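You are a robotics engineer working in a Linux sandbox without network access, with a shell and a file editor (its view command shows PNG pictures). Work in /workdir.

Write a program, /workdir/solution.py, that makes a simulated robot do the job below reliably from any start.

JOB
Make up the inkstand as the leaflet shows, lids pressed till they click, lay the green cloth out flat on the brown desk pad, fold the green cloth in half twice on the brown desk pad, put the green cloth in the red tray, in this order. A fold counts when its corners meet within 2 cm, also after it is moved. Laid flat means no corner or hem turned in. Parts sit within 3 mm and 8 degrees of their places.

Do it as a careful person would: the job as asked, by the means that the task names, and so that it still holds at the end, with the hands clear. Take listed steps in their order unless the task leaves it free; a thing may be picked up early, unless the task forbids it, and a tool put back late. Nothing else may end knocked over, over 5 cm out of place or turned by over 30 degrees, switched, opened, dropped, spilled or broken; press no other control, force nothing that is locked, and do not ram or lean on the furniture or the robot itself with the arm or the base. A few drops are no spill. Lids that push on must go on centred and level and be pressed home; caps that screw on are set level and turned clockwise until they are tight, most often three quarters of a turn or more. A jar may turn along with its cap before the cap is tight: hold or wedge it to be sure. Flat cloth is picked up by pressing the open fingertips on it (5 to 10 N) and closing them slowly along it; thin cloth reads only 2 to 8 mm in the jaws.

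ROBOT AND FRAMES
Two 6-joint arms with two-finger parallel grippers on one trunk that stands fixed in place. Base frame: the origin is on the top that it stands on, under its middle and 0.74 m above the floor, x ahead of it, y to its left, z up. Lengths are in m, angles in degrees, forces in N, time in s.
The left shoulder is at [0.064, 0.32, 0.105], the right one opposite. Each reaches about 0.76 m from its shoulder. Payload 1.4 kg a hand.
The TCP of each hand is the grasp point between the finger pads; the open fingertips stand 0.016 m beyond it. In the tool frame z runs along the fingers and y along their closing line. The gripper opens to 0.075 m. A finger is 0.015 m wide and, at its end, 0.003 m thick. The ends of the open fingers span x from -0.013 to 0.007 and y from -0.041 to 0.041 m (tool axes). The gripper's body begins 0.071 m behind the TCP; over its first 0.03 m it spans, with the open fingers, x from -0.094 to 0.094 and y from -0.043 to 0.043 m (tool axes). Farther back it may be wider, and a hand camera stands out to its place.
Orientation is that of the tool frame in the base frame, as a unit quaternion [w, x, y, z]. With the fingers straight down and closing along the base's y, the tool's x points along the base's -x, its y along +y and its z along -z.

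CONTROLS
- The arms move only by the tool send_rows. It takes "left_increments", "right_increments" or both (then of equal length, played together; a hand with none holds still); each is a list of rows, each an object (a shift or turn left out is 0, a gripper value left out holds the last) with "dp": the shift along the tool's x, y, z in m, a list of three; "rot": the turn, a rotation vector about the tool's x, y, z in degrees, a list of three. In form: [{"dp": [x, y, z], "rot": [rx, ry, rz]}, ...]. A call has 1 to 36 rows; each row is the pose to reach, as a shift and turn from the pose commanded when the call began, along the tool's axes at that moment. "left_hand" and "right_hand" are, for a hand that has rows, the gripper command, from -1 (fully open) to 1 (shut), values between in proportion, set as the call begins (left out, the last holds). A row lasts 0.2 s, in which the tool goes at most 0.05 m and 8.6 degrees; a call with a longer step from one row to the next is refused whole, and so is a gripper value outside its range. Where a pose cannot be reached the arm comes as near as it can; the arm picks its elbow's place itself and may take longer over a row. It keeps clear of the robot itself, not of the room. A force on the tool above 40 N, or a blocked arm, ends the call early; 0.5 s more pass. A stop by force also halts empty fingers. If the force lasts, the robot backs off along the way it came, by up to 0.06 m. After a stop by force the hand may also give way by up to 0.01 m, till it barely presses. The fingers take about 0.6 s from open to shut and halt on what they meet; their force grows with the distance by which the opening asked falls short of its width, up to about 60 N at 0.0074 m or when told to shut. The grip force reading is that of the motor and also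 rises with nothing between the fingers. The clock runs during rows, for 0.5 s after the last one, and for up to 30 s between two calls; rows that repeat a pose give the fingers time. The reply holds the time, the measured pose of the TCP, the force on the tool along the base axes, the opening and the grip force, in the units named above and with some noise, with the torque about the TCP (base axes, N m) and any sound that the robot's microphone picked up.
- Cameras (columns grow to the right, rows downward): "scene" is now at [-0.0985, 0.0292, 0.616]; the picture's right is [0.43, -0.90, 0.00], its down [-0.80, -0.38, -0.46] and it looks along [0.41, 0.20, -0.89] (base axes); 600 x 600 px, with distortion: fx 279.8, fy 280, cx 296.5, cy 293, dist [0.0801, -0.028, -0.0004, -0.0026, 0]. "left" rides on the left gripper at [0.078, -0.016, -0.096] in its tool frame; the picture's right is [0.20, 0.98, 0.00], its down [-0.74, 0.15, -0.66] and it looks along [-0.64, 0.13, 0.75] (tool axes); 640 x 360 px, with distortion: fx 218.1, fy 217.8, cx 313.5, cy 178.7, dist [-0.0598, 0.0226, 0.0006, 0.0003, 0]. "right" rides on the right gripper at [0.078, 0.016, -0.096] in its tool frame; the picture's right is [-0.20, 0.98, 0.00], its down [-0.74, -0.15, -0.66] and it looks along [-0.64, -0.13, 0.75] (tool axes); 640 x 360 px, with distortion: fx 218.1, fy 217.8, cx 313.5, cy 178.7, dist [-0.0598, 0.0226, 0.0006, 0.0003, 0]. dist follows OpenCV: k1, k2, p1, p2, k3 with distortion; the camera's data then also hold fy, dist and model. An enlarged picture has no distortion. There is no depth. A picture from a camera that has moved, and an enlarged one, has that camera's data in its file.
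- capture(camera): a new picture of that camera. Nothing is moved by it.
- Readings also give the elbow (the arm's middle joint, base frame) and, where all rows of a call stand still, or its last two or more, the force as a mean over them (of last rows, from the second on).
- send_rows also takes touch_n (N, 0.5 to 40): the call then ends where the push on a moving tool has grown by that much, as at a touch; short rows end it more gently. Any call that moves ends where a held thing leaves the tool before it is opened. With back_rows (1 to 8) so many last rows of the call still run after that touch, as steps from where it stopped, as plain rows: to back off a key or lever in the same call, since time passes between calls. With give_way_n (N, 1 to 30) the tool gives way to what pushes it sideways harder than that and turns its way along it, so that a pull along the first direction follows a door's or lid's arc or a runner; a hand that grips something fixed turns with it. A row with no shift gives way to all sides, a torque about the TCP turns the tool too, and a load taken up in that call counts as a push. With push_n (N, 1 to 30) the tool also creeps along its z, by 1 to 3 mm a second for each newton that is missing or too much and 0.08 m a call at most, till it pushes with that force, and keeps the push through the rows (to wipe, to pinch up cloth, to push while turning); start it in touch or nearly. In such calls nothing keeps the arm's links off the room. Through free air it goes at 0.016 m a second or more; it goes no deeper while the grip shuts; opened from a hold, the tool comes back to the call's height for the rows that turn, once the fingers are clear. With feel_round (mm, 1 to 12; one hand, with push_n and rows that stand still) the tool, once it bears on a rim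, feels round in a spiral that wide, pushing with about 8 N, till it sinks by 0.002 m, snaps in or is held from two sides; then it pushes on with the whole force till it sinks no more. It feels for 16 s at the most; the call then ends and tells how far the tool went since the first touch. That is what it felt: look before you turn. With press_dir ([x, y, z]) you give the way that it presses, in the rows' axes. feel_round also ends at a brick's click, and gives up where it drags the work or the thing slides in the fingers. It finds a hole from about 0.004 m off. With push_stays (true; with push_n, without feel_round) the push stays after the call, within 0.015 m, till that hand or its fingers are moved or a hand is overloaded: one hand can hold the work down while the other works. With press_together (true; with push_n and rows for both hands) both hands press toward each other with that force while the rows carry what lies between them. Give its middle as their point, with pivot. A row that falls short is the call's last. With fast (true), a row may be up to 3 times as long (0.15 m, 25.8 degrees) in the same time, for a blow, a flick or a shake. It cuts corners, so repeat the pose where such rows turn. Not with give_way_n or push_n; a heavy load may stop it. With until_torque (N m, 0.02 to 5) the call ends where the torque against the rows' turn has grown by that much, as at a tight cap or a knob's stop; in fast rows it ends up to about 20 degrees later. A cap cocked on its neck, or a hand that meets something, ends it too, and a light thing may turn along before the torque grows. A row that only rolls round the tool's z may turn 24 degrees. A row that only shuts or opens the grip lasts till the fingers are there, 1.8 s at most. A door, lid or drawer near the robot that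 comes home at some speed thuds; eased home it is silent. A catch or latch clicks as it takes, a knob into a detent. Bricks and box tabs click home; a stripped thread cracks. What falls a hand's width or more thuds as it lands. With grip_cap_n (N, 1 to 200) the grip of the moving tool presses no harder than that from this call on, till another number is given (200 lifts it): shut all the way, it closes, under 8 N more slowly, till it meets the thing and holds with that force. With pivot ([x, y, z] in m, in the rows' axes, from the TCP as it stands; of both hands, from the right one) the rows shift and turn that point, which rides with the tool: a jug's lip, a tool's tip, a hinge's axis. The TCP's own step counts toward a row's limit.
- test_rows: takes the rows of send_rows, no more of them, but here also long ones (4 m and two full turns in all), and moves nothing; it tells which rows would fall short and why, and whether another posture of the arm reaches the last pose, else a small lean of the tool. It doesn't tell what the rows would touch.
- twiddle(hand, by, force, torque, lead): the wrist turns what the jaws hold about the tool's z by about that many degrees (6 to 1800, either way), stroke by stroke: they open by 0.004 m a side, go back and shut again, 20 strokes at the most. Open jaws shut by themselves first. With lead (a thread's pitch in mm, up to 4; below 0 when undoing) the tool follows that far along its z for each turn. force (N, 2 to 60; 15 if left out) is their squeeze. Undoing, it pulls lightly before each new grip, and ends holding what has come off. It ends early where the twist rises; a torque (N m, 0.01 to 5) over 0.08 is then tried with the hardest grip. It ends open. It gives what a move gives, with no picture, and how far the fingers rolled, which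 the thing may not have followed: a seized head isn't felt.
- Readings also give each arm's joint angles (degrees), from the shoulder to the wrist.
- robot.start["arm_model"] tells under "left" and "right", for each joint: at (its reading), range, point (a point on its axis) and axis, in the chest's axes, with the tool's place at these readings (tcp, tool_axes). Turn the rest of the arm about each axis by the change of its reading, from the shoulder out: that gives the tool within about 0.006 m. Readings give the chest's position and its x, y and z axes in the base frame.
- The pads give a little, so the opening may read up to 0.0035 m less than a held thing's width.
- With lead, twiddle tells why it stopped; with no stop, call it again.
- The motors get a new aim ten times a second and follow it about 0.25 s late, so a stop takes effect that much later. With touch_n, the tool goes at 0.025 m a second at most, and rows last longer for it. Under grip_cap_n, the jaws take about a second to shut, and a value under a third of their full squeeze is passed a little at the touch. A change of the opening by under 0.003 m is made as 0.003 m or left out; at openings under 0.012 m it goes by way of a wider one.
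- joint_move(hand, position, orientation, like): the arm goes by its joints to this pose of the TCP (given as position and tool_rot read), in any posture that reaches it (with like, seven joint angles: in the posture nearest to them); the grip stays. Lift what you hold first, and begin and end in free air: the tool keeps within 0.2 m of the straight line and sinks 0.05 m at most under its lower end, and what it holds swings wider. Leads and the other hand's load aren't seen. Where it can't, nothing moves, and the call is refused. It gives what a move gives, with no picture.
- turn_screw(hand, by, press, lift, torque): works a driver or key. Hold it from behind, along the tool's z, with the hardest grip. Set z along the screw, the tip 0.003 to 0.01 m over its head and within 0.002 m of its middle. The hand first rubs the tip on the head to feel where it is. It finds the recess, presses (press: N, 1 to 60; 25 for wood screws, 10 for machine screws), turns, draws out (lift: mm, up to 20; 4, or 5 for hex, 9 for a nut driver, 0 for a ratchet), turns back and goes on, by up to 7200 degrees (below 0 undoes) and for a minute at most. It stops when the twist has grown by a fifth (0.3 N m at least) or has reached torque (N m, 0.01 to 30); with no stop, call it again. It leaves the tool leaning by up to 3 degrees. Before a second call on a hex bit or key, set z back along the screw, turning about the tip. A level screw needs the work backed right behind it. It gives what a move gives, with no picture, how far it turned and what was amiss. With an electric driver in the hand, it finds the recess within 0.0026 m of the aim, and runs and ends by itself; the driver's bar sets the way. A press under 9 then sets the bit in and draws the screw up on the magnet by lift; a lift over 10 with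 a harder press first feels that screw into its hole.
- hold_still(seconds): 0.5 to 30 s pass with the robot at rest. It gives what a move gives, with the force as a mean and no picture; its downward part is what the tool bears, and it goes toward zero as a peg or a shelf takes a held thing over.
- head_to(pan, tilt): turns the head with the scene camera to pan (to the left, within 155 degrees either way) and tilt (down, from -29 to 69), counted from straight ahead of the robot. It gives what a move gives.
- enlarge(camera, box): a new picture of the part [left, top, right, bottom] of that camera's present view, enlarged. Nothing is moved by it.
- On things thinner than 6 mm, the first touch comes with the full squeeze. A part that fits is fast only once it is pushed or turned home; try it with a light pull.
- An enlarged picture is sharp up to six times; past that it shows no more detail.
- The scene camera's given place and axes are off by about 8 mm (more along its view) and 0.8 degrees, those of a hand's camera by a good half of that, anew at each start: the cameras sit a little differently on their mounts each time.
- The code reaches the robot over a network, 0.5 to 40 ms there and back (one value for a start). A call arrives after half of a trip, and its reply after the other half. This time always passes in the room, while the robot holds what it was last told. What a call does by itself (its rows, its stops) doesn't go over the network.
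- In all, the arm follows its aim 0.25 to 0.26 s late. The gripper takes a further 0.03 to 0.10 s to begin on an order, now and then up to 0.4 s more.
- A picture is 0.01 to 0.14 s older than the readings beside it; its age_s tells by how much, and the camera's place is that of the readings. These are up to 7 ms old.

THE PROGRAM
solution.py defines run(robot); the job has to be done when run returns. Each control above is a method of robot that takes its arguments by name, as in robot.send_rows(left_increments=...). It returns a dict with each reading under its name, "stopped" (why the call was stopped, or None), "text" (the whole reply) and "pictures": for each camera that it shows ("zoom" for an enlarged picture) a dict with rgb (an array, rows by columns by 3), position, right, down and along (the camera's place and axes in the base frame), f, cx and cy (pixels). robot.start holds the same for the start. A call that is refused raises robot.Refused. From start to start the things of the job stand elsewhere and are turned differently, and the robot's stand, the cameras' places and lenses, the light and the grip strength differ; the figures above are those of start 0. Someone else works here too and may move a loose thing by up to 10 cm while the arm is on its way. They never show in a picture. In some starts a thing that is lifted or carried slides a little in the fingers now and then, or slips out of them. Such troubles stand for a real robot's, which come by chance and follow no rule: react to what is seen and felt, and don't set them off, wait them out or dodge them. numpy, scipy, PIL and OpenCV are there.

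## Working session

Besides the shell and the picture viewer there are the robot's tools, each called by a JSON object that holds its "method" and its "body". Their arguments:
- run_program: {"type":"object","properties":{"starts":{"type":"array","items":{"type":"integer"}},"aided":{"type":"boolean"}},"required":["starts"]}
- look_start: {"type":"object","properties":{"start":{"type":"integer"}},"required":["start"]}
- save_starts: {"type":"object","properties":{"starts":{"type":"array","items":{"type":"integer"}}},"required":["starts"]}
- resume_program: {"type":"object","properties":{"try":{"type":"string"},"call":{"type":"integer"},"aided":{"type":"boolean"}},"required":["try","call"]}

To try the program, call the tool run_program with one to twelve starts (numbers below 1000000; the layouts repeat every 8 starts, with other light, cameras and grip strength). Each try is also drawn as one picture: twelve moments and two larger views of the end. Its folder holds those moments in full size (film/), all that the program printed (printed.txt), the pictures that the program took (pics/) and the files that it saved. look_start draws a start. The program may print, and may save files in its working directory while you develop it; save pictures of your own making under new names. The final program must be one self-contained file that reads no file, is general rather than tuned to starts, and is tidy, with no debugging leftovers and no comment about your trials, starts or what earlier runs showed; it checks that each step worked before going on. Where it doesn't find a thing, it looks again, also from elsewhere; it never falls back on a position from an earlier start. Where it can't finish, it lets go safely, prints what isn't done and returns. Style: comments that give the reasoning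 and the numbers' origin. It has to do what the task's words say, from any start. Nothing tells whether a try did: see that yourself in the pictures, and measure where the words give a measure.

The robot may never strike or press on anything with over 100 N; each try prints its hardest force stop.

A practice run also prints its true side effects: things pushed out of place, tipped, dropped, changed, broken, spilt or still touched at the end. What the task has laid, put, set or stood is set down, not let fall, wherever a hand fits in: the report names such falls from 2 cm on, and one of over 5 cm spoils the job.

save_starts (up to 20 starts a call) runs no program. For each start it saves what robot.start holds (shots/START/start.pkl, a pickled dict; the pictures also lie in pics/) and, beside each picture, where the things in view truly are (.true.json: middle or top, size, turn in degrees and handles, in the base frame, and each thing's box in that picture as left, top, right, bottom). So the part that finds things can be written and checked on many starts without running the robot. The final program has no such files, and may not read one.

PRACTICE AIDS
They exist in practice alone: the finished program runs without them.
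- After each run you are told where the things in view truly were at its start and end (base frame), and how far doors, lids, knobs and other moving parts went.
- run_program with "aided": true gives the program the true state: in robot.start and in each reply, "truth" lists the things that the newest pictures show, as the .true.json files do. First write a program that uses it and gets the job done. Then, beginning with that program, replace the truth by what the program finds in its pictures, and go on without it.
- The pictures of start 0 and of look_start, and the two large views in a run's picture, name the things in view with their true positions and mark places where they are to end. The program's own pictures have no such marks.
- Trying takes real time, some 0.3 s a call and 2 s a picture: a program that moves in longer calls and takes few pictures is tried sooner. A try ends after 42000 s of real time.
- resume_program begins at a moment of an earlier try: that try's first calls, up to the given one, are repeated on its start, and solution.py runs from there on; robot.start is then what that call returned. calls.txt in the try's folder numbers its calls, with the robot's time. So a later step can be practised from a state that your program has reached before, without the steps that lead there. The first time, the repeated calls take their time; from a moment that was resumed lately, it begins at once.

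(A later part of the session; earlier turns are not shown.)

```bash
cd /workdir && cat src/c_rig.py
```

```text
# ------------------------------------------------------------------- arms

FULL_OPENING = 0.076  # m of opening for a gripper command of -1; the jaws stop at 0.075
TIP = 0.016           # the fingertips stand this far beyond the TCP
TOE, HEEL = 0.006, -0.008  # the flat end of a finger along the tool's x, felt by pressing it down aslant
# Each start has its own errors. The arm: six joint offsets and the sag of three joints (degrees)
# and a shift of the whole (m). A camera: turn (degrees) and shift (m) on its mount, and its lens.
ARM_SD = [1.2, 1.0, 1.0, 3.0, 3.0, 3.0, 0.7, 1.2, 1.2, 0.012, 0.012, 0.006]
HAND_CAMERA_SD = [0.5] * 3 + [0.006] * 3 + [0.006] * 3
HEAD_CAMERA_SD = [0.9] * 3 + [0.010] * 3 + [0.006] * 3
PLAY_SD = [0.08, 0.08, 0.08, 0.2, 0.2, 0.2]  # degrees; backlash, different after every move
TIPS = np.array([0.004, 0.0, TIP])  # the point between the very ends of the fingers
POLE = np.r_[[[0, 0, 0.02, 0.055]], chain([0, 0, 0.06, 0.036], [-0.16, 0, 0.58, 0.036], 16)]  # bears the head


def over(tips, R):
    """The pose that puts the fingertips at this point."""
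    return np.asarray(tips, float) - R @ TIPS, R


def between(a, b, share):
    return a[0] + (b[0] - a[0]) * share, a[1] @ turn(turn_of(a[1].T @ b[1]) * share)


def rows_for(a, b, step):
    """Rows needed between two poses; 7 degrees a row stay under the limit of 8.6."""
    return max(1, int(np.ceil(max(length(b[0] - a[0]) / step, length(turn_of(a[1].T @ b[1])) / 7))))


def true_joints(q, errors):
    """Joint angles as they truly are, from those read. A joint sags as its load reaches out."""
    upper, fore, hand = np.radians([q[1], q[1] + q[2] - ELBOW_STRAIGHT, q[1] + q[2] + q[3]])
    hand_out = np.sin(hand) * np.sin(np.radians(q[4]))
    fore_out = np.sin(fore) - 1 + 0.3 * hand_out
    sag = errors[6:9] * [np.sin(upper) - 0.3 + 0.7 * fore_out, fore_out, hand_out]
    return q + errors[:6] + np.r_[0, sag, 0, 0]


class Arm:
    """One arm. All poses that go in and out are true ones; only aim and read are the motors'."""

    def __init__(self, rig, side):
        self.rig, self.side = rig, side
        start = rig.robot.start
        self.take_readings(start)
        self.aim, self.opening = self.read, self.width
        self.load = np.zeros((0, 4))  # balls that fill what it holds, in the tool's axes
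        self.yaw = self.pitch = 0.0   # how it last stood on the cloth
        model, camera = start['arm_model'][side], View(start['pictures'][side])
        R = Rotation.from_matrix(np.array(model['tool_axes']).T).as_matrix()
        self.mount = (R.T @ (camera.p - self.read[0]), R.T @ camera.R)
        self.lens = camera.moved(*self.mount)  # the whole picture, in the tool's axes
        self.unknowns = [side + ' arm', side + ' camera']
        rig.model.add(self.unknowns[0], 0.0, ARM_SD)
        rig.model.add(self.unknowns[1], 0.0, HAND_CAMERA_SD)

    def take_readings(self, reply):
        w, x, y, z = reply[self.side + '_tool_rot']
        self.read = (np.array(reply[self.side + '_position'], float), Rotation.from_quat([x, y, z, w]).as_matrix())
        self.width = reply[self.side + '_width']
        self.force = np.array(reply[self.side + '_ft_force'], float)

    def truly(self, pose):
        errors = self.rig.model[self.unknowns[0]]
        p, R = forward(self.side, true_joints(inverse(self.side, *pose), errors))
        return p + errors[9:], R

    def as_read(self, pose):
        errors = self.rig.model[self.unknowns[0]]
        wanted = inverse(self.side, pose[0] - errors[9:], pose[1])
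        q = wanted
        for _ in range(3):
            q = q + wanted - true_joints(q, errors)
        return forward(self.side, q)

    @property
    def pose(self):
        return self.truly(self.read)

    @property
    def goal(self):
        return self.truly(self.aim)

    @property
    def tips(self):
        p, R = self.pose
        return p + R @ TIPS

    @property
    def other(self):
        return self.rig.right if self is self.rig.left else self.rig.left

    def outward(self, point):
        return heading(np.asarray(point)[:2] - FOOT[self.side][:2])

    def margin(self, p, R):
        return margin(self.side, *self.as_read((np.asarray(p, float), R)))

    def balls(self, pose=None):
        pose = pose or self.goal
        return np.concatenate([hand_balls(self.side, *pose, self.opening), *link_balls(self.side, *pose)])

    def ease(self, pose, others=(), opening=None):
        """1 or more where a pose is comfortable, 0 where a joint is at its end or the arm touches.

        The robot keeps clear of itself by its readings, so that part is judged by them too.
        """
        opening, read = self.opening if opening is None else opening, self.as_read(pose)
        joints = margin(self.side, *read) / 8
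        if joints < 0:
            return joints
        hand = hand_balls(self.side, *pose, opening)
        own = gap(hand_balls(self.side, *read, opening), np.r_[link_balls(self.side, *read)[0], POLE])
        bulky = hand[hand[:, 3] > 0.015]
        hand = np.r_[hand, np.c_[self.load[:, :3] @ pose[1].T + pose[0], self.load[:, 3]]]
        room = min([gap(hand, balls) for balls in self.rig.obstacles.values()] + [(bulky[:, 2] - bulky[:, 3]).min()])
        return min(joints, own / 0.015, room / 0.01, gap(self.balls(pose), others) / 0.04)

    def lean(self, tips, yaw, pitch=0):
        """The pose for the fingertips at this point that leans in or out no more than it must."""
        out = self.outward(tips)
        wanted = down(np.clip(wrap(yaw - out), -105, 105), pitch)
        tried = []
        for tilt in sorted(range(-60, 101, 3), key=abs):
            pose = over(tips, rot('z', out) @ rot('y', -tilt) @ wanted)
            tried.append((self.ease(pose), pose))
            if tried[-1][0] >= 1:
                break
        return max(tried, key=lambda option: option[0])[1]

    def raised(self, pose, rise):
        """A pose this much higher. The wrist cannot keep the fingers down up there, so they may lean out."""
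        tips, out = pose[0] + pose[1] @ TIPS + rise * UP, self.outward(pose[0])
        for tilt in range(0, 60, 2):
            high = over(tips, rot('z', out) @ rot('y', -tilt) @ rot('z', -out) @ pose[1])
            if inverse(self.side, *self.as_read(high))[3] < RANGES[3, 1] - 4:
                break
        return high

    def line(self, p, R=None, step=0.03, start=None):
        start = start or self.goal
        end = (np.asarray(p, float), start[1] if R is None else R)
        n = rows_for(start, end, step)
        return [between(start, end, k / n) for k in range(1, n + 1)]

    def sweep(self, p, R, step=0.035, start=None):
        """Poses on the way along which all joints turn evenly, so that none meets its limit."""
        a, b = (inverse(self.side, *self.as_read(pose)) for pose in (start or self.goal, (np.asarray(p, float), R)))
        n = 2
        while True:
            poses = [forward(self.side, a + (b - a) * k / n) for k in range(n + 1)]
            worst = max(max(length(u[0] - v[0]) / step, length(turn_of(u[1].T @ v[1])) / 7)
                        for u, v in zip(poses, poses[1:]))
            if worst <= 1:
                return [self.truly(pose) for pose in poses[1:]]
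            n = max(n + 1, int(n * worst))

    def way(self, p, R, start=None):
        """A clear way through free air: one sweep, or else two by the shortest of many detours."""
        ends, others = [start or self.goal, (np.asarray(p, float), R)], self.other.balls()
        a, b = (inverse(self.side, *self.as_read(pose)) for pose in ends)
        least = min(1.0, *(self.ease(pose, others) for pose in ends)) - 0.15
        lowest = min((p + R @ TIPS)[2] for p, R in ends) - 0.015

        def clear(q):
            pose = self.truly(forward(self.side, q))
            return (pose[0] + pose[1] @ TIPS)[2] > lowest and self.ease(pose, others) > least

        def open_between(a, b):
            return all(map(clear, np.linspace(a, b, 2 + int(np.abs(b - a).max() / 2.5))))

        if open_between(a, b):
            return self.sweep(*ends[1], start=ends[0])
        rng = np.random.default_rng(0)
        detours = a + (b - a) * rng.random((600, 6)) + rng.normal(size=(600, 6)) * np.linspace(5, 45, 600)[:, None]
        for q in sorted(detours, key=lambda q: length(q - a) + length(q - b)):
            if (RANGES[:, 0] < q).all() and (q < RANGES[:, 1]).all() and open_between(q, a) and open_between(q, b):
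                first = self.sweep(*self.truly(forward(self.side, q)), start=ends[0])
                return first + self.sweep(*ends[1], start=first[-1])
        raise Trouble('the %s arm finds no clear way' % self.side)

    def go(self, p, R, **options):
        return self.follow(self.way(p, R), **options)

    def follow(self, poses, opening=None, **options):
        return self.rig.play({self: poses}, {} if opening is None else {self: opening}, **options)

    def move(self, p, R=None, step=0.03, **options):
        return self.follow(self.line(p, R, step), **options)

    def swing(self, p, R, **options):
        return self.follow(self.sweep(p, R), **options)

    def grip(self, opening, rows=3, **options):
        return self.follow([self.goal] * rows, opening, rest=0, **options)

    def camera(self, view, x):
        """The view as it truly is, given x: the errors of arm and camera and the joints' play."""
        p, R = forward(self.side, true_joints(view.joints, x[:12]) + x[21:27])
        p = p + x[9:12]
        seen = view.moved(p + R @ (self.mount[0] + x[15:18]), R @ turn(x[12:15]) @ self.mount[1], x[18:21])
        seen.tool = (p, R)
        return seen

    def from_tool(self, view, x=None):
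        """The view in the tool's axes."""
        x = self.rig.model[self.unknowns[1]] if x is None else x
        return view.moved(self.mount[0] + x[3:6], turn(x[:3]) @ self.mount[1], x[6:9])

    def look(self, points=None, border=10):
        """A picture from the hand; with points (in the tool's axes), enlarged around them."""
        view = self.rig.shoot(self.side, self.from_tool(self.lens), points, border)
        return self.adopt(view)

    def adopt(self, view):
        R = view.R @ self.mount[1].T
        view.joints, view.width = inverse(self.side, view.p - R @ self.mount[0], R), self.width
        return self.camera(view, np.r_[self.rig.model.belief(self.unknowns)[0], np.zeros(6)])

    def fingers_in(self, view, grow=0.002):
        """An image that is 1 where the gripper hides the view (hulls measured in its pictures)."""
        mask, local = np.zeros(view.rgb.shape[:2], np.float32), self.from_tool(view)
        finger = np.array([[0.007, 0, 0.017], [0.007, 0.004, 0.017], [0.0, 0, 0.017], [0.009, 0.008, -0.006],
                           [0.009, 0.027, -0.052], [0.009, 0, -0.052], [-0.035, 0, -0.045], [-0.08, 0, -0.07],
                           [-0.03, 0.03, -0.08], [-0.015, 0, -0.012]])
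        hulls = [(finger + [0, view.width / 2, 0]) * [1, s, 1] for s in (-1, 1)]
        hulls.append(np.array([[x, y, z] for y in (-0.07, 0.07) for x, z in ((-0.095, -0.066), (0.0, -0.11))]))
        for hull in hulls:
            corners = cv2.convexHull(np.round(np.clip(local.project(hull), -9999, 9999)).astype(np.int32))
            cv2.fillConvexPoly(mask, corners, 1.0)
            cv2.polylines(mask, [corners], True, 1.0, 1 + int(2 * grow * view.f[0] / 0.12))
        return mask


class Rig:
    """The robot, with a model of the errors of its arms and cameras that it fits as it looks."""

    def __init__(self, robot):
        self.robot, self.model, self.obstacles = robot, Estimate(), {}
        self.model.add('head camera', 0.0, HEAD_CAMERA_SD)
        self.left, self.right = Arm(self, 'left'), Arm(self, 'right')
        self.head = View(robot.start['pictures']['scene'])

    def play(self, paths, openings=None, rest=2, free=True, **options):
        """Move the arms along their lists of poses, together; returns the last reply.

        rest rows let the lagging arms arrive. free says that the move ends touching nothing.
        """
        n = max(len(path) for path in paths.values()) + rest
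        paths = {arm: [arm.as_read(pose) for pose in path] for arm, path in paths.items()}
        paths = {arm: path + path[-1:] * (n - len(path)) for arm, path in paths.items()}
        for arm, opening in (openings or {}).items():
            arm.opening = opening
            options[arm.side + '_hand'] = float(np.clip(1 - 2 * opening / FULL_OPENING, -1, 1))
        done = 0
        while done < n:
            # A call takes 36 rows, and a turn is told without ambiguity up to half a circle.
            count = 1
            while done + count < n and count < 36 and all(
                    length(turn_of(arm.aim[1].T @ path[done + count][1])) < 165 for arm, path in paths.items()):
                count += 1
            rows = {arm.side + '_increments': [{'dp': (arm.aim[1].T @ (p - arm.aim[0])).tolist(),
                                                'rot': turn_of(arm.aim[1].T @ R).tolist()}
                                               for p, R in path[done:done + count]] for arm, path in paths.items()}
            reply = self.robot.send_rows(**rows, **options)
            done += count
            reply['cut'] = bool(reply['stopped']) or 'out of reach' in reply['text']
            for arm in (self.left, self.right):
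                arm.take_readings(reply)
            for arm, path in paths.items():
                arm.aim = path[done - 1]
                # Stops and pushes shift the commanded pose unseen; at rest it is the pose read.
                astray = length(arm.aim[0] - arm.read[0]) > 0.002 or length(turn_of(arm.aim[1].T @ arm.read[1])) > 0.8
                if reply['cut'] or 'push_n' in options or (free and rest and done == n and astray):
                    arm.aim = arm.read
            if reply['cut']:
                raise Trouble(reply['stopped'] or 'a pose was out of reach')
        return reply

    def travel(self, stations, step=0.025, **options):
        """Take the arms through their lists of poses, reaching each station at the same moment."""
        paths = {arm: [arm.goal] for arm in stations}
        for poses in zip(*stations.values()):
            n = max(rows_for(path[-1], pose, step) for path, pose in zip(paths.values(), poses))
            for path, pose in zip(paths.values(), poses):
                path += [between(path[-1], pose, k / n) for k in range(1, n + 1)]
        return self.play({arm: path[1:] for arm, path in paths.items()}, **options)

    def shoot(self, camera, whole, points, border):
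        if points is None:
            return View(self.robot.capture(camera=camera)['pictures'][camera])
        uv = whole.project(points).reshape(-1, 2)
        low, high = np.clip(uv.min(0) - border, 0, whole.size), np.clip(uv.max(0) + border, 0, whole.size)
        half = whole.size / 2 * max(((high - low) / whole.size).max(), 1 / 6)  # sharp up to six times
        middle = np.clip((low + high) / 2, half, whole.size - half)
        box = np.round(np.r_[middle - half, middle + half]).astype(int).tolist()
        return View(self.robot.enlarge(camera=camera, box=box)['pictures']['zoom'])

    def turn_head(self, pan, tilt):
        self.robot.head_to(pan=pan, tilt=tilt)
        self.head = self.shoot('scene', self.head, None, 0)

    def head_camera(self, view, x):
        p, R = view.given
        return view.moved(p + R @ x[3:6], R @ turn(x[:3]), x[6:9])

    def look(self, points=None, border=6):
        """A picture from the head; with points, enlarged around them."""
        return self.adopt(self.shoot('scene', self.adopt(self.head), points, border))

    def adopt(self, view):
        view.given = (view.p, view.R)
        return self.head_camera(view, self.model['head camera'])
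```

```bash
cd /workdir && cat src/b_see.py src/d_cal.py
```

```text
# ---------------------------------------------------------------- pictures

class View:
    """A picture with its camera; the columns of R are the picture's right, down and along."""

    def __init__(self, picture):
        self.rgb = np.asarray(picture['rgb'], np.float32)
        self.size = np.array(self.rgb.shape[1::-1])
        u, _, v = np.linalg.svd(np.array([picture['right'], picture['down'], picture['along']], float).T)
        self.p, self.R = np.array(picture['position'], float), u @ v
        self.f = np.array([picture['f'], picture.get('fy', picture['f'])], float)
        self.c = np.array([picture['cx'], picture['cy']], float) - 0.5  # count from pixel centres
        self.dist = np.array(picture.get('dist', np.zeros(5)), float)
        self.lens = np.zeros(3)  # errors of the given lens data: scale, and centre in radians

    def moved(self, p, R, lens=None):
        view = copy.copy(self)
        view.p, view.R, view.lens = p, R, self.lens if lens is None else lens
        return view

    def pixels(self, D):
        """Pixels of points that are given in the camera's own axes."""
        xy = D[..., :2] / np.maximum(D[..., 2:], 0.005) * (1 + self.lens[0]) + self.lens[1:]
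        if self.dist.any():
            k1, k2, p1, p2, _ = self.dist
            x, y = xy[..., 0], xy[..., 1]
            r2 = np.minimum(x * x + y * y, 3.5)  # the polynomial holds only within the picture
            s = 1 + k1 * r2 + k2 * r2 * r2
            xy = np.stack([x * s + 2 * p1 * x * y + p2 * (r2 + 2 * x * x),
                           y * s + p1 * (r2 + 2 * y * y) + 2 * p2 * x * y], -1)
        return xy * self.f + self.c

    def project(self, points):
        return self.pixels((np.asarray(points, float) - self.p) @ self.R)

    def rays(self, uv):
        uv = np.asarray(uv, float)
        D = at((uv - self.c) / self.f, 1.0)
        for _ in range(8 if self.dist.any() else 2):
            D[..., :2] += (uv - self.pixels(D)) / self.f
        return unit(D) @ self.R.T

    def on_level(self, uv, z):
        """Where the rays through these pixels come down to the height z."""
        d = self.rays(uv)
        return self.p + d * ((z - self.p[2]) / np.minimum(d[..., 2], -1e-3))[..., None]

    def inside(self, uv, border=3):
        return ((uv > border) & (uv < self.size - 1 - border)).all(-1)


def sample(image, uv):
    """Bilinear lookup of an image at an array of pixels."""
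    flat = np.clip(np.asarray(uv, np.float32).reshape(-1, 2), -1e4, 1e4)
    table = np.pad(flat, ((0, -len(flat) % 1024), (0, 0))).reshape(-1, 1024, 2)
    out = cv2.remap(image, table, None, cv2.INTER_LINEAR, borderMode=cv2.BORDER_REPLICATE)
    return out.reshape((-1,) + image.shape[2:])[:len(flat)].reshape(np.shape(uv)[:-1] + image.shape[2:])


def blur(image, sigma):
    return cv2.GaussianBlur(np.asarray(image, np.float32), (0, 0), sigma)


def hues(view, sigma=1.2):
    """Logarithms of red and blue over green, which shade and exposure leave nearly alone."""
    logs = np.log(blur(view.rgb, sigma) + 3)
    return np.ascontiguousarray(logs[..., [0, 2]] - logs[..., 1:2])


def commonest(values, width):
    """The middle of the densest cluster among some points."""
    values = values[::1 + len(values) // 800]
    near = cdist(values, values) < width
    return values[near[near.sum(1).argmax()]].mean(0)


def grown(mask, pixels):
    return cv2.distanceTransform((~mask).astype(np.uint8), cv2.DIST_L2, 5) <= pixels


def opened(mask, pixels):
    """A mask without its parts that are thinner than twice this many pixels."""
    return grown(~grown(~mask, pixels), pixels)


def largest(mask, weight):
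    labels, count = ndimage.label(mask)
    return labels == 1 + np.argmax(np.bincount(labels.ravel(), weight.ravel())[1:]) if count else mask


def silhouette(view, points):
    """The pixels that the convex hull of these points covers."""
    mask, uv = np.zeros(view.rgb.shape[:2], np.uint8), view.project(points).reshape(-1, 2)
    cv2.fillConvexPoly(mask, cv2.convexHull(np.round(np.clip(uv, -9999, 9999)).astype(np.int32)), 1)
    return mask > 0


class Plan:
    """A grid over the desk; the first index runs along x, the second along y."""

    def __init__(self, low, high, cell):
        self.low, self.cell = np.array(low, float), cell
        self.xy = np.stack(np.meshgrid(*(np.arange(a, b, cell) for a, b in zip(low, high)), indexing='ij'), -1)

    def picture(self, view, z):
        """The level z as the view shows it, seen from straight above, and which cells are in view."""
        uv = view.project(at(self.xy, z))
        return sample(view.rgb, uv), view.inside(uv)

    def pixel(self, xy):
        return ((np.asarray(xy)[..., :2] - self.low) / self.cell)[..., ::-1]

    def place(self, pixel):
        return np.asarray(pixel, float)[..., ::-1] * self.cell + self.low


# An outline is an array (n, 2, 3) of edge elements: a point and one a hair further along the edge.
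# Seen from above, the surface that the outline belongs to lies on its left.

def segment(a, b, n):
    a, b = np.asarray(a, float), np.asarray(b, float)
    points = a + (b - a) * ((np.arange(n) + 1) / (n + 1))[:, None]
    return np.stack([points, points + unit(b - a) * 1e-4], 1)


def polygon(corners, n):
    return np.concatenate([segment(a, b, n) for a, b in zip(corners, np.roll(corners, -1, 0))])


def rectangle(x, y, z, size_x, size_y):
    return at(np.array([[-1, -1], [1, -1], [1, 1], [-1, 1]]) * [size_x / 2, size_y / 2] + [x, y], z)


def arc(x, y, z, radius, n, start=0.0, sweep=360.0):
    a = np.radians(start + sweep * (np.arange(n) + 0.5) / n)[:, None] + np.sign(sweep) * np.array([0, 1e-3])
    return at(np.stack([x + radius * np.cos(a), y + radius * np.sin(a)], -1), z)


def lathe(*profile):
    """Points on a round body whose profile is given as (radius, height) in mm."""
    return np.concatenate([arc(0, 0, z / 1000, radius / 1000, 48)[:, 0] for radius, z in profile])


def contour(body, uv, n):
    """The outline of a convex body, given as points together with their pixels in some picture."""
    hull = cv2.convexHull(uv.astype(np.float32), clockwise=True, returnPoints=False).ravel()
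    hull = np.r_[hull, hull[0]]
    way = np.r_[0, np.cumsum(length(np.diff(uv[hull], axis=0)))]
    stops = way[-1] * ((np.arange(n)[:, None] + [0.5, 0.501]) / n)
    return np.stack([np.interp(stops, way, part) for part in body[hull].T], -1)


def normals(elements):
    """Unit vectors toward the left of edge elements in a picture."""
    t = unit(elements[..., 1, :] - elements[..., 0, :])
    return np.stack([t[..., 1], -t[..., 0]], -1)


def contrast(change, tint):
    """A change of colour as one number: along the tint, or its size where the tint is zero."""
    return (change * tint).sum(-1) + 0.6 * length(change) * (length(tint) == 0)


def find_edges(view, elements, tint, reach, least):
    """Search across each element for its edge: the points, their normals and which were found."""
    n = normals(elements)
    s = np.arange(-reach - 1.5, reach + 1.51, 0.5)
    lines = elements[:, 0, None] + n[:, None] * s[:, None]
    along = n[:, None, ::-1] * [1, -1]
    # Lens blur mixes light, not grey values, so edges are located in squared values; the
    # logarithm then makes their strength independent of shadow and exposure.
    light = np.mean([sample(view.rgb, lines + k * along) for k in (-2, -1, 0, 1, 2)], 0) ** 2 + 100
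    light = ndimage.gaussian_filter1d(light, 1.5, axis=1, mode='nearest')
    level = ndimage.uniform_filter1d(light, 41, axis=1, mode='nearest')
    rise = contrast((light[:, 2:] - light[:, :-2]) / (2 * level[:, 1:-1]), tint[..., None, :])
    s = s[1:-1]
    peak = np.zeros_like(rise)
    peak[:, 1:-1] = np.where((rise[:, 1:-1] >= rise[:, 2:]) & (rise[:, 1:-1] >= rise[:, :-2]), rise[:, 1:-1], 0)
    k = np.clip(np.argmax(peak * np.exp(-(s / reach) ** 2), 1), 1, len(s) - 2)
    i = np.arange(len(k))
    a, b, c = rise[i, k - 1], rise[i, k], rise[i, k + 1]
    offset = s[k] + 0.5 * np.clip(0.5 * (a - c) / np.minimum(a - 2 * b + c, -1e-9), -1, 1)
    points = elements[:, 0] + n * offset[:, None]
    return points, n, (peak[i, k] > least) & view.inside(points)


class EdgeFit:
    """Lays an outline that depends on some unknowns onto the edges of a picture.

    outline(x) gives the edge elements in pixels; x0 and cov say what is known of x beforehand.
    hidden is an image that is 1 where something else is known to be in front.
    """

    def __init__(self, view, outline, x0, cov, tint, hidden, strong):
        self.view, self.outline, self.tint, self.hidden, self.strong = view, outline, tint, hidden, strong
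        values, vectors = np.linalg.eigh(cov)
        self.x0, self.root = np.array(x0, float), vectors * np.sqrt(np.maximum(values, 1e-18))
        z = self.search()
        for reach in (6.0, 3.5, 2.5, 2.5):
            z = self.refine(z, reach)
        self.x, self.surprise = self.x0 + self.root @ z, float(length(z))
        self.found &= np.abs(self.misfit(self.x, True)) < 1.0
        self.count = int(self.found.sum())
        self.share = self.count / max(self.visible(outline(self.x)[:, 0]).sum(), 1)

    def visible(self, uv):
        return self.view.inside(uv) & (sample(self.hidden, uv) < 0.5)

    def search(self):
        """Random search from coarse to fine, in units of the prior's standard deviations."""
        rng = np.random.default_rng(0)
        z, scale = np.zeros(len(self.x0)), 1.3
        while True:
            elements, J = jacobian(lambda w: self.outline(self.x0 + self.root @ w), z, np.full(len(z), 0.01))
            near = np.flatnonzero(self.view.inside(elements[:, 0], -40))
            if len(near) < 8:
                return z
            near = near[::1 + len(near) // 160]
            elements, J = elements[near], J[near, 0]
            spread = scale * np.median(np.sqrt((J ** 2).sum((1, 2))))
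            if spread < 2.5:
                return z
            soft = min(max(spread / 7, 1.0), 8.0)
            image, across = np.log(blur(self.view.rgb, soft) + 10), normals(elements) * 1.5 * soft
            tries = z + scale * rng.normal(size=(2500, len(z))) * (np.arange(2500) > 0)[:, None]
            uv = elements[:, 0] + ((tries - z) @ J.reshape(-1, len(z)).T).reshape(len(tries), -1, 2)
            tint = self.tint if self.tint.ndim == 1 else self.tint[near]
            rise = np.tanh(contrast(sample(image, uv + across) - sample(image, uv - across), tint) / self.strong)
            seen = self.visible(uv)
            score = (rise * seen).sum(1) / np.maximum(seen.sum(1), 0.8 * np.median(seen.sum(1)) + 1)
            # Keep only the part of the step that shows in the picture.
            flat, best = J.reshape(-1, len(z)), tries[score.argmax()]
            z = np.linalg.solve(flat.T @ flat + np.eye(len(z)) * len(flat) * (soft / 8) ** 2, flat.T @ (flat @ best))
            scale *= 0.45

    def refine(self, z, reach):
        elements = self.outline(self.x0 + self.root @ z)
        self.points, self.across, self.found = find_edges(self.view, elements, self.tint, reach, self.strong / 10)
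        self.found &= self.visible(self.points)
        for _ in range(3):
            r, J = jacobian(lambda w: self.misfit(self.x0 + self.root @ w), z, np.full(len(z), 0.001))
            weight = 1 / (1 + (r / (reach / 5)) ** 2) / 0.5 ** 2  # an edge is good to half a pixel
            self.information = J.T @ (J * weight[:, None]) + np.eye(len(z))
            z = z - np.linalg.solve(self.information, J.T @ (r * weight) + z)
        return z

    def misfit(self, x, everywhere=False):
        """Pixels between the outline and the edges found."""
        r = ((self.outline(x)[:, 0] - self.points) * self.across).sum(1)
        return r if everywhere else r[self.found]


def locate(view, outline, z, tint, strong, plan, yaws):
    """Search a plan for a level outline at the height z: its (x, y, yaw) and a score up to 1."""
    image, seen = plan.picture(view, z)
    image = contrast(np.log(blur(image, 1.0) + 10), tint).astype(np.float32)
    slope = np.dstack(np.gradient(image)) * 3 / strong
    size = np.maximum(length(slope), 1e-6)
    slope = (slope * (np.tanh(size) / size * seen)[..., None]).astype(np.float32)
    half = int(length(outline[:, 0, :2]).max() / plan.cell) + 2
    slope = np.pad(slope, ((half, half), (half, half), (0, 0)))
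    best = (-1.0, None)
    for yaw in yaws:
        turned = placed(outline, (0, 0, yaw))[..., :2]
        cells = np.round(turned[:, 0] / plan.cell).astype(int) + half
        kernel = np.zeros((2 * half + 1, 2 * half + 1, 2), np.float32)
        np.add.at(kernel, (cells[:, 0], cells[:, 1]), -normals(turned) / len(cells))
        score = cv2.matchTemplate(slope, kernel, cv2.TM_CCORR)
        cell = np.unravel_index(score.argmax(), score.shape)
        if score[cell] > best[0]:
            best = (float(score[cell]), np.r_[plan.xy[cell], yaw])
    return best[1], best[0]


# ------------------------------------------------------------ calibration

DESK = Plan((-0.10, -0.42), (0.50, 0.82), 0.004)  # all of the desk that lies before the arms
PAD_SIDE = 0.42
PAD_OUTLINE = polygon(rectangle(0, 0, 0.0003, PAD_SIDE, PAD_SIDE), 70)
BROWN = np.array([1.0, -0.6, -0.4])  # the pad against the grey desk, in logarithms of red, green, blue


def find_fingertips(shown, gone, local):
    """Pixels of the two open fingertips: what is dark in one picture and not in the other."""
    a, b = (blur(view.rgb[..., 0], 0.8) ** 2 + 1 for view in (shown, gone))
    b *= np.median(a / b)
    dark = a < 0.35 * b
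    if dark.sum() < 500:
        return None
    cover = cv2.resize((b - a) / np.maximum(b - np.median(a[dark]), 900), None, fx=3, fy=3, interpolation=cv2.INTER_CUBIC)
    labels, count = ndimage.label(ndimage.binary_opening(cover > 0.5, iterations=3))
    if count < 2:
        return None
    tips = []
    for label in 1 + np.argsort(np.bincount(labels.ravel())[1:])[-2:]:
        rays = local.rays((np.argwhere(labels == label)[:, ::-1] + 0.5) / 3 - 0.5)
        points = local.p - rays * (local.p[0] / rays[:, :1])  # on the plane of the two fingers
        end = points[:, 2].max()
        tips.append([0.0, points[points[:, 2] > end - 0.0015, 1].mean(), end])
    tips = np.array(sorted(tips, key=lambda tip: tip[1]))
    plausible = abs(tips[0, 2] - tips[1, 2]) < 0.003 and 0.06 < tips[1, 1] - tips[0, 1] < 0.1
    return local.project(tips) if plausible else None


def learn_fingertips(arm):
    """Tie the hand's camera to its fingers. The hand must be open over a bright, plain ground."""
    around = np.array([[x, y, z] for x in (-0.004, 0.016) for y in (-0.052, 0.052) for z in (0.0, 0.03)])
    arm.grip(FULL_OPENING)
    shown = arm.look(around)
    arm.grip(0.004)
    gone = arm.look(around)
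    arm.grip(FULL_OPENING)
    pixels = find_fingertips(shown, gone, arm.from_tool(shown))
    if pixels is None:
        return False
    # Where a finger's outline ends, measured against cameras calibrated by turning the wrist.
    tips = np.array([[0.0056, s * (shown.width / 2 + 0.00155), TIP] for s in (-1, 1)])
    arm.rig.model.observe(arm.unknowns[1:], lambda x: (arm.from_tool(shown, x).project(tips) - pixels).ravel() / 0.5)
    return True


def pad_alone(view, where, hidden):
    """A copy of a view with only the pad left on bare desk, and the mask of what hides its edge.

    The wooden rims of desk and trays have the pad's tint, only stronger, and would catch the outline.
    """
    hue = hues(view)
    inner = view.project(placed(at(Plan((-0.2, -0.2), (0.2, 0.2), 0.005).xy, 0.0), where))
    inner = inner[view.inside(inner) & (sample(hidden, inner) == 0)]
    if len(inner) < 100:
        return view, np.ones_like(hidden)
    pad = opened((length(hue - commonest(sample(hue, inner), 0.04)) < 0.08) & (hidden == 0), 2.5)
    labels = ndimage.label(pad)[0]
    pad &= np.isin(labels, labels[opened(pad, 6)])
    ring = grown(pad, 8) & ~grown(pad, 3) & (view.rgb[..., 1] > np.median(view.rgb[pad, 1]))
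    desk = length(hue - commonest(hue[ring], 0.04)) < 0.12
    on_edge = opened(~pad & ~desk, 2.5) & grown(pad, 3)
    alone = copy.copy(view)
    alone.rgb = np.where(grown(pad, 5)[..., None], view.rgb, np.median(view.rgb[ring & desk], 0))
    return alone, np.maximum(hidden, grown(on_edge, 4))


def learn_from(arm, marks):
    """Fit the arm's errors to one more picture of things of known shape; marks: (name, outline, tint, strong)."""
    model, view = arm.rig.model, arm.look()
    play = 'play %d' % len(model.slots)
    model.add(play, 0.0, PLAY_SD)
    used = False
    for name, outline, tint, strong in marks:
        names = arm.unknowns + [play, name]
        shown, hidden = view, arm.fingers_in(view)
        if name == 'pad':
            shown, hidden = pad_alone(view, model['pad'], hidden)
        fit = EdgeFit(shown, lambda x, o=outline: arm.camera(view, x).project(placed(o, x[27:])),
                      *model.belief(names), tint, hidden, strong)
        DEBUG_FIT('learn ' + name, fit)
        if fit.count >= 40 and fit.share > 0.45 and fit.surprise < 7:
            model.observe(names, lambda x, f=fit: f.misfit(x) / 0.5)
            used = True
    return used


def learn_pad(rig):
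    """Find the desk pad from the head and fit the head camera to its square."""
    where, score = locate(rig.look(), PAD_OUTLINE, 0.0, BROWN, 0.15, DESK, np.arange(-45, 45, 1.5))
    if score < 0.25:
        return False
    view = rig.look(placed(rectangle(0, 0, 0, PAD_SIDE, PAD_SIDE), where), 12)
    sd = [0.015, 0.015, 2.0]
    shown, hidden = pad_alone(view, where, np.zeros(view.rgb.shape[:2], np.float32))
    fit = EdgeFit(shown, lambda x: rig.head_camera(view, x).project(placed(PAD_OUTLINE, x[9:])),
                  np.r_[np.zeros(9), where], np.diag(np.r_[HEAD_CAMERA_SD, sd] ** 2), BROWN, hidden, 0.15)
    DEBUG_FIT('pad %.2f' % score, fit)
    if fit.share < 0.5:
        return False
    rig.model.add('pad', fit.x[9:], sd)
    rig.model.observe(['head camera', 'pad'], lambda x: fit.misfit(x) / 0.5)
    return True


PAD_MARK = ('pad', PAD_OUTLINE, BROWN, 0.15)
```

```bash
cd /workdir && cat src/f_ink.py src/g_ink.py
```

```text
# ------------------------------------------------------- inkstand: shapes

# All sizes were measured in calibrated pictures. The base's x runs along it, its rail is at +y.
BASE_TOP, BASE_SIZE = 0.024, (0.236, 0.080)
BASE_OUTLINE = np.concatenate(
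    [segment([-0.118, -0.04, BASE_TOP], [0.118, -0.04, BASE_TOP], 60), arc(0, 0, BASE_TOP, 0.0128, 24, 0, -360),
     segment([0.118, -0.04, BASE_TOP], [0.118, 0.02, BASE_TOP], 16),
     segment([-0.118, 0.02, BASE_TOP], [-0.118, -0.04, BASE_TOP], 16)]
    + [polygon(rectangle(x, 0, BASE_TOP, 0.0396, 0.0396)[::-1], 10) for x in (-0.048, 0.048)]
    + [arc(x, 0, BASE_TOP, 0.0108, 24, 0, -360) for x in (-0.098, 0.098)])
PALE_WOOD = np.array([0.8, 0.7, -0.5])  # brighter and yellower than both the holes and the desk
BASE_MARK = ('base', BASE_OUTLINE, PALE_WOOD, 0.25)
HOLE_FLOOR, TRAY_FLOOR = 0.012, 0.005
WORK = Plan((0.0, 0.28), (0.44, 0.80), 0.002)  # the desk beside the left arm
# What sets a part off from its ground, as weights for the logarithms of red, green and blue.
TINTS = {'red': [1.0, -0.6, -0.4], 'blue': [-1.0, 0.1, 0.9], 'gold': [0.5, 0.5, -1.0],
         'copper': [1.0, -0.5, -0.5], 'steel': [0.0] * 3, 'glossy': [0.0] * 3}


def colours(view):
    """How surely each pixel has each colour; the ramps lie between the hues measured on the things."""
    hue, bright = hues(view, 0.8), np.log(blur(view.rgb.max(-1), 0.8) + 3)
    grey = (length(hue) < 0.4) & (bright > np.median(bright))
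    a, b = np.moveaxis(hue - (commonest(hue[grey], 0.04) if grey.any() else 0), -1, 0)
    bright -= np.percentile(bright, 70)

    def ramp(value, start, end):
        return np.clip((value - start) / (end - start), 0, 1).astype(np.float32)

    lit = ramp(bright, -1.7, -1.3)
    return {'red': ramp(a + b, 0.15, 0.35) * ramp(a, 0.15, 0.3) * lit, 'blue': ramp(b - a, 0.2, 0.35) * lit,
            'gold': ramp(-b - a, 0.25, 0.45) * lit, 'copper': ramp(a, 0.35, 0.48) * ramp(a + b, 0.45, 0.25) * lit,
            'dark': ramp(bright, -0.5, -1.0), 'steel': ramp(np.hypot(a, b), 0.35, 0.2) * ramp(bright, -0.6, -0.2)}


class Part:
    """A part of the inkstand: its shape (in mm), where it is and where it belongs.

    slot is its place along the base; host is the part that it goes on or in, if not the base.
    """

    def __init__(self, kind, colour, slot, host=None):
        self.kind, self.slot, self.host = kind, slot, host
        self.name = '%s %s' % (colour, kind)
        self.where, self.seated = None, False
        self.entry, self.home = BASE_TOP, HOLE_FLOOR  # heights of its foot on entering and when home
        self.edges = []  # inner edges that show besides its outline
        # Each sign is a colour, whether it must or must not show, and the points where.
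        if kind == 'inkwell':
            self.width, self.height, self.grasp = 0.038, 0.043, 0.017
            self.body = np.r_[rectangle(0, 0, 0, 0.0374, 0.0374), rectangle(0, 0, 0.0338, 0.0374, 0.0374)]
            self.edges = [('glossy', lathe((9.75, 34), (9.75, 41.3))), ('glossy', lathe((6.9, 43.1)))]
            self.signs = [(colour, 1, lathe((16, 4), (16, 30))), (colour, 0, lathe((5, 41))), (colour, 0, lathe((42, 17)))]
        elif kind == 'lid':
            self.width, self.height, self.grasp = 0.028, 0.019, 0.003
            self.body = lathe((13.9, 0), (13.9, 14.3), (11, 16.6), (6, 18.3), (1, 19))
            self.signs = [(colour, 1, lathe((11, 3), (11, 13), (4, 10))), (colour, 0, lathe((24, 9)))]
            self.entry, self.home = HOLE_FLOOR + 0.043, HOLE_FLOOR + 0.034
        elif kind == 'socket':
            self.width, self.height, self.grasp = 0.020, 0.034, 0.017
            self.body = lathe((9.4, 0), (10, 3), (10, 34))
            self.edges = [('glossy', lathe((10, 34))), ('glossy', lathe((6, 34)))]
            self.signs = [(colour, 1, lathe((8.2, 34))), ('dark', 1, lathe((4, 34)))]
        elif kind == 'shaker':
            self.width, self.height, self.grasp = 0.024, 0.045, 0.021
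            self.body = lathe((11.4, 0), (11.9, 2), (11.9, 40), (8.4, 44.8))
            self.signs = [(colour, 1, lathe((9, 4), (9, 22), (8, 40))), (colour, 0, lathe((22, 22)))]
        else:
            self.width, self.height, self.grasp = 0.012, 0.122, 0.062
            self.body = lathe((5.2, 26), (6, 45), (6, 95), (3.6, 119), (1.5, 121.6))
            self.signs = [(colour, 1, lathe((3, 45), (3, 70), (3, 95), (1, 115))), (colour, 0, lathe((16, 55), (14, 100)))]
            self.entry, self.home = HOLE_FLOOR + 0.034, HOLE_FLOOR + 0.006
        self.edges = [(colour, self.body)] + self.edges

    def balls(self, where=(0, 0, 0)):
        radius = min(self.width / 2, 0.009)
        spots = rectangle(0, 0, 0, *[self.width - 2 * radius] * 2) * (1.1 if self.kind == 'inkwell' else 0.75)
        levels = np.linspace(radius, self.height - radius, 2 + int(self.height / 0.02))
        return np.c_[placed(np.concatenate([at(spots, z) for z in levels]), where), np.full(4 * len(levels), radius)]

    def likeness(self, view, shades, spots):
        """From 0 to 1, how much the picture looks as if the part stood on each of these spots."""
        score = 1.0
        for colour, wanted, points in self.signs:
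            uv = view.project(spots[..., None, :] + points[::6])
            share = sample(shades[colour], uv) * view.inside(uv)
            score = score * (share.mean(-1) ** 2 if wanted else 1 - share.mean(-1))
        return score

    def fit(self, view, hidden, where, sd, frame=(np.zeros(3), np.eye(3))):
        """Lay the part's edges on a picture, starting from a place that is given in some frame."""
        def pixels(points, x):
            return view.project(placed(points, x) @ frame[1].T + frame[0])

        outline = np.concatenate([contour(body, pixels(body, where), 48) for _, body in self.edges])
        tints = np.repeat([TINTS[colour] for colour, _ in self.edges], 48, 0)
        return EdgeFit(view, lambda x: pixels(outline, x), where, np.diag(np.square(sd)), tints, hidden, 0.3)

    def sightings(self, view, hidden):
        """Fits of parts like this one that stand upright in a picture."""
        shades = {colour: shade * (1 - hidden) for colour, shade in colours(view).items()}
        score, found = blur(self.likeness(view, shades, at(WORK.xy, TRAY_FLOOR)), 0.7), []
        square = self.kind == 'inkwell'
        sd = np.array([0.002, 0.002, 10 if square else 0.01, 0.0002, 0.01, 0.01])
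        for _ in range(3):
            spot, sure = WORK.xy[np.unravel_index(score.argmax(), score.shape)], score.max()
            if sure < 0.15:
                break
            score[length(WORK.xy - spot) < 0.025] = 0
            fit = max((self.fit(view, hidden, [*spot, yaw, TRAY_FLOOR, 0, 0], sd) for yaw in ((0, 30, 60) if square else (0,))),
                      key=lambda fit: fit.count)
            fit = self.fit(view, hidden, fit.x, sd * 0.5)
            if 0.8 > fit.share > 0.5: LOG('   sight', self.name, fit.x[:3], 'sure %.2f share %.2f found %.2f' % (sure, fit.share, fit.found.mean()), ERR(self, fit.x))
            if fit.share > max(0.5, 1 - sure) and fit.found.mean() > 0.45:
                found.append(fit)
        return found


# ----------------------------------------------------- inkstand: assembly

# Places (x, y, yaw) from which the hand looks over the desk, as high as it gets with its fingers down.
LOOKOUTS = [(0.33, 0.54, 0), (0.25, 0.55, 0), (0.10, 0.55, 0), (0.30, 0.56, 90), (0.28, 0.44, 90),
            (0.15, 0.68, 10), (0.12, 0.50, 90), (0.33, 0.42, -30), (0.25, 0.65, 45)]
LOOKOUT_HEIGHT = 0.17


def leaflet_parts():
    """The parts in the leaflet's order. With the rail behind, it has blue on the left and red on the right."""
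    wells = [Part('inkwell', 'red', 0.048), Part('inkwell', 'blue', -0.048)]
    sockets = [Part('socket', 'steel', 0.098), Part('socket', 'steel', -0.098)]
    lids = [Part('lid', 'gold', well.slot, well) for well in wells]
    pens = [Part('pen', colour, socket.slot, socket) for colour, socket in zip(('red', 'blue'), sockets)]
    return wells + lids + sockets + [Part('shaker', 'copper', 0.0)] + pens


class Inkstand:
    """Makes up the inkstand with the left arm, the only one that reaches it."""

    def __init__(self, rig):
        self.rig, self.arm, self.parts, self.base = rig, rig.left, leaflet_parts(), None

    def note(self, part, where):
        part.where = where
        self.rig.obstacles.pop(part, None)
        if where is not None:
            self.rig.obstacles[part] = part.balls(where)

    def seat(self, part, z):
        return np.r_[placed([part.slot, 0, 0], self.base)[:2], self.base[2], z, 0, 0]

    def fit_base(self, view, hidden, where, sd):
        for part in self.parts:
            if part.seated:
                cover = placed(placed(part.body, (part.slot, 0, 0, part.home)), where)
                hidden = np.maximum(hidden, grown(silhouette(view, np.r_[cover, at(cover, BASE_TOP)]), 4))
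        return EdgeFit(view, lambda x: view.project(placed(BASE_OUTLINE, x)), np.r_[where[:3], 0, 0, 0],
                       np.diag(np.square([sd, sd, sd * 400, 0.0007, 0.25, 0.25])), PALE_WOOD, hidden, 0.25)

    def sight_base(self, view, hidden):
        where, score = locate(view, BASE_OUTLINE, BASE_TOP, PALE_WOOD, 0.25, WORK, np.arange(0, 360, 2.0))
        fit = max((self.fit_base(view, hidden, where + [0, 0, flip], 0.002) for flip in (0, 180)), key=lambda fit: fit.count)
        DEBUG_FIT('base %.2f' % score, fit)
        if fit.count > 90 and fit.share > 0.75:
            self.base = fit.x

    def sight_parts(self, view, hidden, name):
        """Note where the loose parts of this name stand; returns those that the picture shows."""
        loose, seen = [part for part in self.parts if part.name == name and not part.seated], []
        for fit in loose[0].sightings(view, hidden):
            on_base = self.base is not None and (np.abs((fit.x[:2] - self.base[:2]) @ rot('z', self.base[2])[:2, :2]) < np.divide(BASE_SIZE, 2)).all()
            if loose and not on_base:
                part = min(loose, key=lambda part: 0.015 if part.where is None else length(part.where[:2] - fit.x[:2]))
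                self.note(part, fit.x)
                loose.remove(part)
                seen.append(part)
        return seen

    def survey(self):
        """Look around until the base and all loose parts are found."""
        for x, y, yaw in LOOKOUTS:
            missing = {part.name for part in self.parts if part.where is None}
            if not missing and self.base is not None:
                return
            self.arm.go(*self.arm.raised((at([x, y], 0.0), down(yaw)), LOOKOUT_HEIGHT), opening=FULL_OPENING)
            view = self.arm.look()
            hidden = self.arm.fingers_in(view)
            if self.base is None:
                self.sight_base(view, hidden)
            for name in sorted(missing):
                self.sight_parts(view, hidden, name)

    def gripping(self, part, where, yaw, pitch, rise=0.0):
        """The hand's pose on a part, with the lower corners of its fingers at the part's grasp height."""
        R = down(yaw, pitch)
        low = min((R @ [x, 0, TIP])[2] for x in (HEEL, TOE))
        z = where[3] + part.grasp
        return at(where[:2] - (R @ [-0.001, 0, 0.008])[:2], z - low + rise), R

    def plan(self, part):
        """The hand's pitch and its yaws at the tray and at the base that leave the most room at both."""
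        arm, seat, opening = self.arm, self.seat(part, part.home), part.width + 0.016
        hidden = {key: self.rig.obstacles.pop(key) for key in (part, part.host) if key in self.rig.obstacles}

        def comfort(where, yaw, pitch):
            ease = min(arm.ease(self.gripping(part, where, yaw, pitch, rise), (), opening) for rise in (0, 0.025, 0.05))
            return min(ease, 1.5) - (wrap(yaw - arm.outward(where)) / 200) ** 2 - (pitch / 35) ** 2

        options = []
        for pitch in range(-15, 36, 5):
            if part.kind == 'inkwell':
                twist = wrap(seat[2] - part.where[2], 90)
                pairs = [(yaw, yaw + twist) for yaw in part.where[2] + np.arange(0, 360, 90)]
            else:
                pairs = [[max(arm.outward(where) + np.arange(-100, 101, 10), key=lambda yaw: comfort(where, yaw, pitch))
                          for where in (part.where, seat)]]
            options += [(min(comfort(part.where, a, pitch), comfort(seat, b, pitch)), pitch, a, b) for a, b in pairs]
        self.rig.obstacles.update(hidden)
        LOG('plan', part.name, np.round(max(options), 2))
        if max(options)[0] < -0.5:
            raise Trouble('the hand cannot get at the %s' % part.name)
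        return max(options)[1:]

    def pick(self, part):
        arm = self.arm
        for _ in range(4):
            self.survey()
            if part.where is None:
                break
            before, (self.pitch, yaw, self.yaw) = part.where, self.plan(part)
            arm.go(*arm.raised(self.gripping(part, before, yaw, self.pitch), 0.072), opening=part.width + 0.016)
            view = arm.look()
            if part not in self.sight_parts(view, arm.fingers_in(view), part.name):
                SAVE('unseen', view.rgb)
                self.note(part, None)
            elif length(part.where[:2] - before[:2]) < 0.008:
                yaw += wrap(part.where[2] - before[2], 90)
                arm.move(*self.gripping(part, part.where, yaw, self.pitch), 0.015)
                arm.grip(0.0, 6, grip_cap_n=58)
                (p, R), (foot, _) = arm.pose, pose_of(part.where)
                # The part's frame in the tool's axes, turned so that its x runs along the fingers' faces.
                self.held = (R.T @ (foot - p) * [1, 0, 1], R.T @ rot('z', yaw))
                LOG('picked', part.name, arm.width, self.held[0] * 1000, (arm.pose[0] - arm.goal[0]) * 1000)
                self.note(part, None)
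                balls = part.balls()
                arm.load = np.c_[balls[:, :3] @ self.held[1].T + self.held[0], balls[:, 3]]
                self.rig.travel({arm: [arm.raised(arm.goal, rise) for rise in (0.04, 0.07)]}, 0.015)
                return
        raise Trouble('the %s is not to be found' % part.name)

    def bearing(self, part, foot):
        """The hand's pose that holds the part upright with its foot at this point."""
        yaw = self.base[2] + 90 * round((self.yaw - self.base[2]) / 90) if part.kind == 'inkwell' else self.yaw
        R = rot('z', yaw) @ self.held[1].T
        return foot - R @ self.held[0], R

    def foot(self):
        p, R = self.arm.pose
        return p + R @ self.held[0]

    def bulk(self, part):
        """Points around the held part, in the tool's axes."""
        return np.r_[at(part.body, 0), part.body, [[0, 0, part.height]]] @ self.held[1].T + self.held[0]

    def behind_hand(self, view, part):
        return np.maximum(self.arm.fingers_in(view), grown(silhouette(self.arm.from_tool(view), self.bulk(part)), 4))

    def take_aim(self, part):
        """Measure the held part and its seat in one picture, so that the arm's errors drop out."""
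        arm, (p, R), seat = self.arm, self.arm.pose, self.seat(part, part.entry)
        view = arm.look(np.r_[self.bulk(part), (placed(rectangle(0, 0, 0, 0.05, 0.05), seat) - p) @ R], 4)
        fit = part.fit(arm.from_tool(view), arm.fingers_in(view, 0.001), np.zeros(6), [0.0015, 0.0005, 0.5, 0.0015, 0.2, 0.3], self.held)
        DEBUG_FIT('held', fit)
        shift, twist = pose_of(fit.x)
        self.held = (self.held[0] + self.held[1] @ shift, self.held[1] @ twist)
        LOG('held', (fit.x * [1000, 1000, 1, 1000, 1, 1]).round(2))
        if part.host:
            fit = part.host.fit(view, self.behind_hand(view, part), self.seat(part, HOLE_FLOOR), [0.001, 0.001, 0.7, 0.0005, 0.2, 0.2])
            entry = placed([0, 0, part.entry - HOLE_FLOOR], fit.x)
        else:
            fit = self.fit_base(view, self.behind_hand(view, part), self.base, 0.001)
            entry = placed([part.slot, 0, part.entry], fit.x)
        DEBUG_FIT('seat', fit)
        LOG('entry', ((entry - pose_of(seat)[0]) * 1000).round(2))
        return entry

    def steer(self, part, points):
        """Lead the part's foot through points, making up for what the joints' friction holds back."""
        extra = np.zeros(3)
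        for point in points:
            self.arm.move(*self.bearing(part, point + extra), 0.004, free=False)
            if point is points[-1]: LOG('  steer %.0f' % _t[0], ((self.foot() - point) * 1000).round(1))
            extra[:2] += 0.8 * (point - self.foot())[:2]

    def place(self, part):
        arm = self.arm
        arm.go(*arm.raised(self.bearing(part, at(self.seat(part, 0), 0)), 0.075))
        view = arm.look()
        fit = self.fit_base(view, self.behind_hand(view, part), self.base, 0.002)
        LOG('base', ((fit.x - self.base) * [1000, 1000, 1, 1000, 1, 1]).round(2), fit.count, '%.2f' % fit.share)
        self.base = fit.x
        arm.move(*self.bearing(part, at(self.seat(part, 0), part.entry + 0.017)), 0.015)
        entry = self.take_aim(part)
        off = at(0.002 * toward(_calls[0] * 77), 0); LOG('off', off * 1000)
        self.steer(part, [entry + off + rise * UP for rise in (0.010, 0.005, 0.001)])
        reply = arm.follow([arm.goal] * 7, rest=0, push_n=30 if part.kind == 'lid' else 8, feel_round=4, press_dir=(arm.aim[1].T @ -UP).tolist())
        LOG('  feel %.0f' % reply['t'], ((self.foot() - entry) * 1000).round(1), arm.force, arm.width)
        for _ in range(0 if 'snap' in reply['text'] else 4):
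            before = self.foot()[2]
            reply = arm.follow([arm.goal] * 7, rest=0, push_n=30 if part.kind == 'lid' else 8, press_dir=(arm.aim[1].T @ -UP).tolist())
            LOG('  push', ((self.foot() - entry) * 1000).round(1), arm.force, arm.width)
            if 'snap' in reply['text'] or before - self.foot()[2] < 0.001:
                break
        arm.follow([(arm.goal[0] + UP * 0.002, arm.goal[1])] * 4, part.width + 0.012, rest=0)
        arm.load = arm.load[:0]
        self.rig.travel({arm: [arm.raised(arm.goal, rise) for rise in (0.04, 0.072)]}, 0.015)
        part.seated = True
        view = arm.look()
        fit = part.fit(view, arm.fingers_in(view), np.r_[entry[:2], self.base[2], part.home, 0, 0], [0.0008, 0.0008, 1, 0.003, 1, 1])
        DEBUG_FIT('after', fit)
        self.note(part, fit.x)
        LOG('placed', part.name, 'z %.4f' % fit.x[3], fit.x[4:], ERR(part, part.where))

    def back_off(self):
        """After a mishap, open the empty hand and take it up."""
        arm = self.arm
        arm.load = arm.load[:0]
        if arm.tips[2] < 0.07:
            arm.move(*arm.raised(arm.goal, 0.08 - arm.tips[2]), 0.015)

    def make_up(self):
        for part in self.parts:
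            for _ in range(4):
                try:
                    self.pick(part)
                    self.place(part)
                    break
                except Trouble as trouble:
                    LOG('TROUBLE', trouble, self.arm.width, self.arm.tips)
                    SAVE('unseen', self.arm.look().rgb)
                    self.back_off()
```

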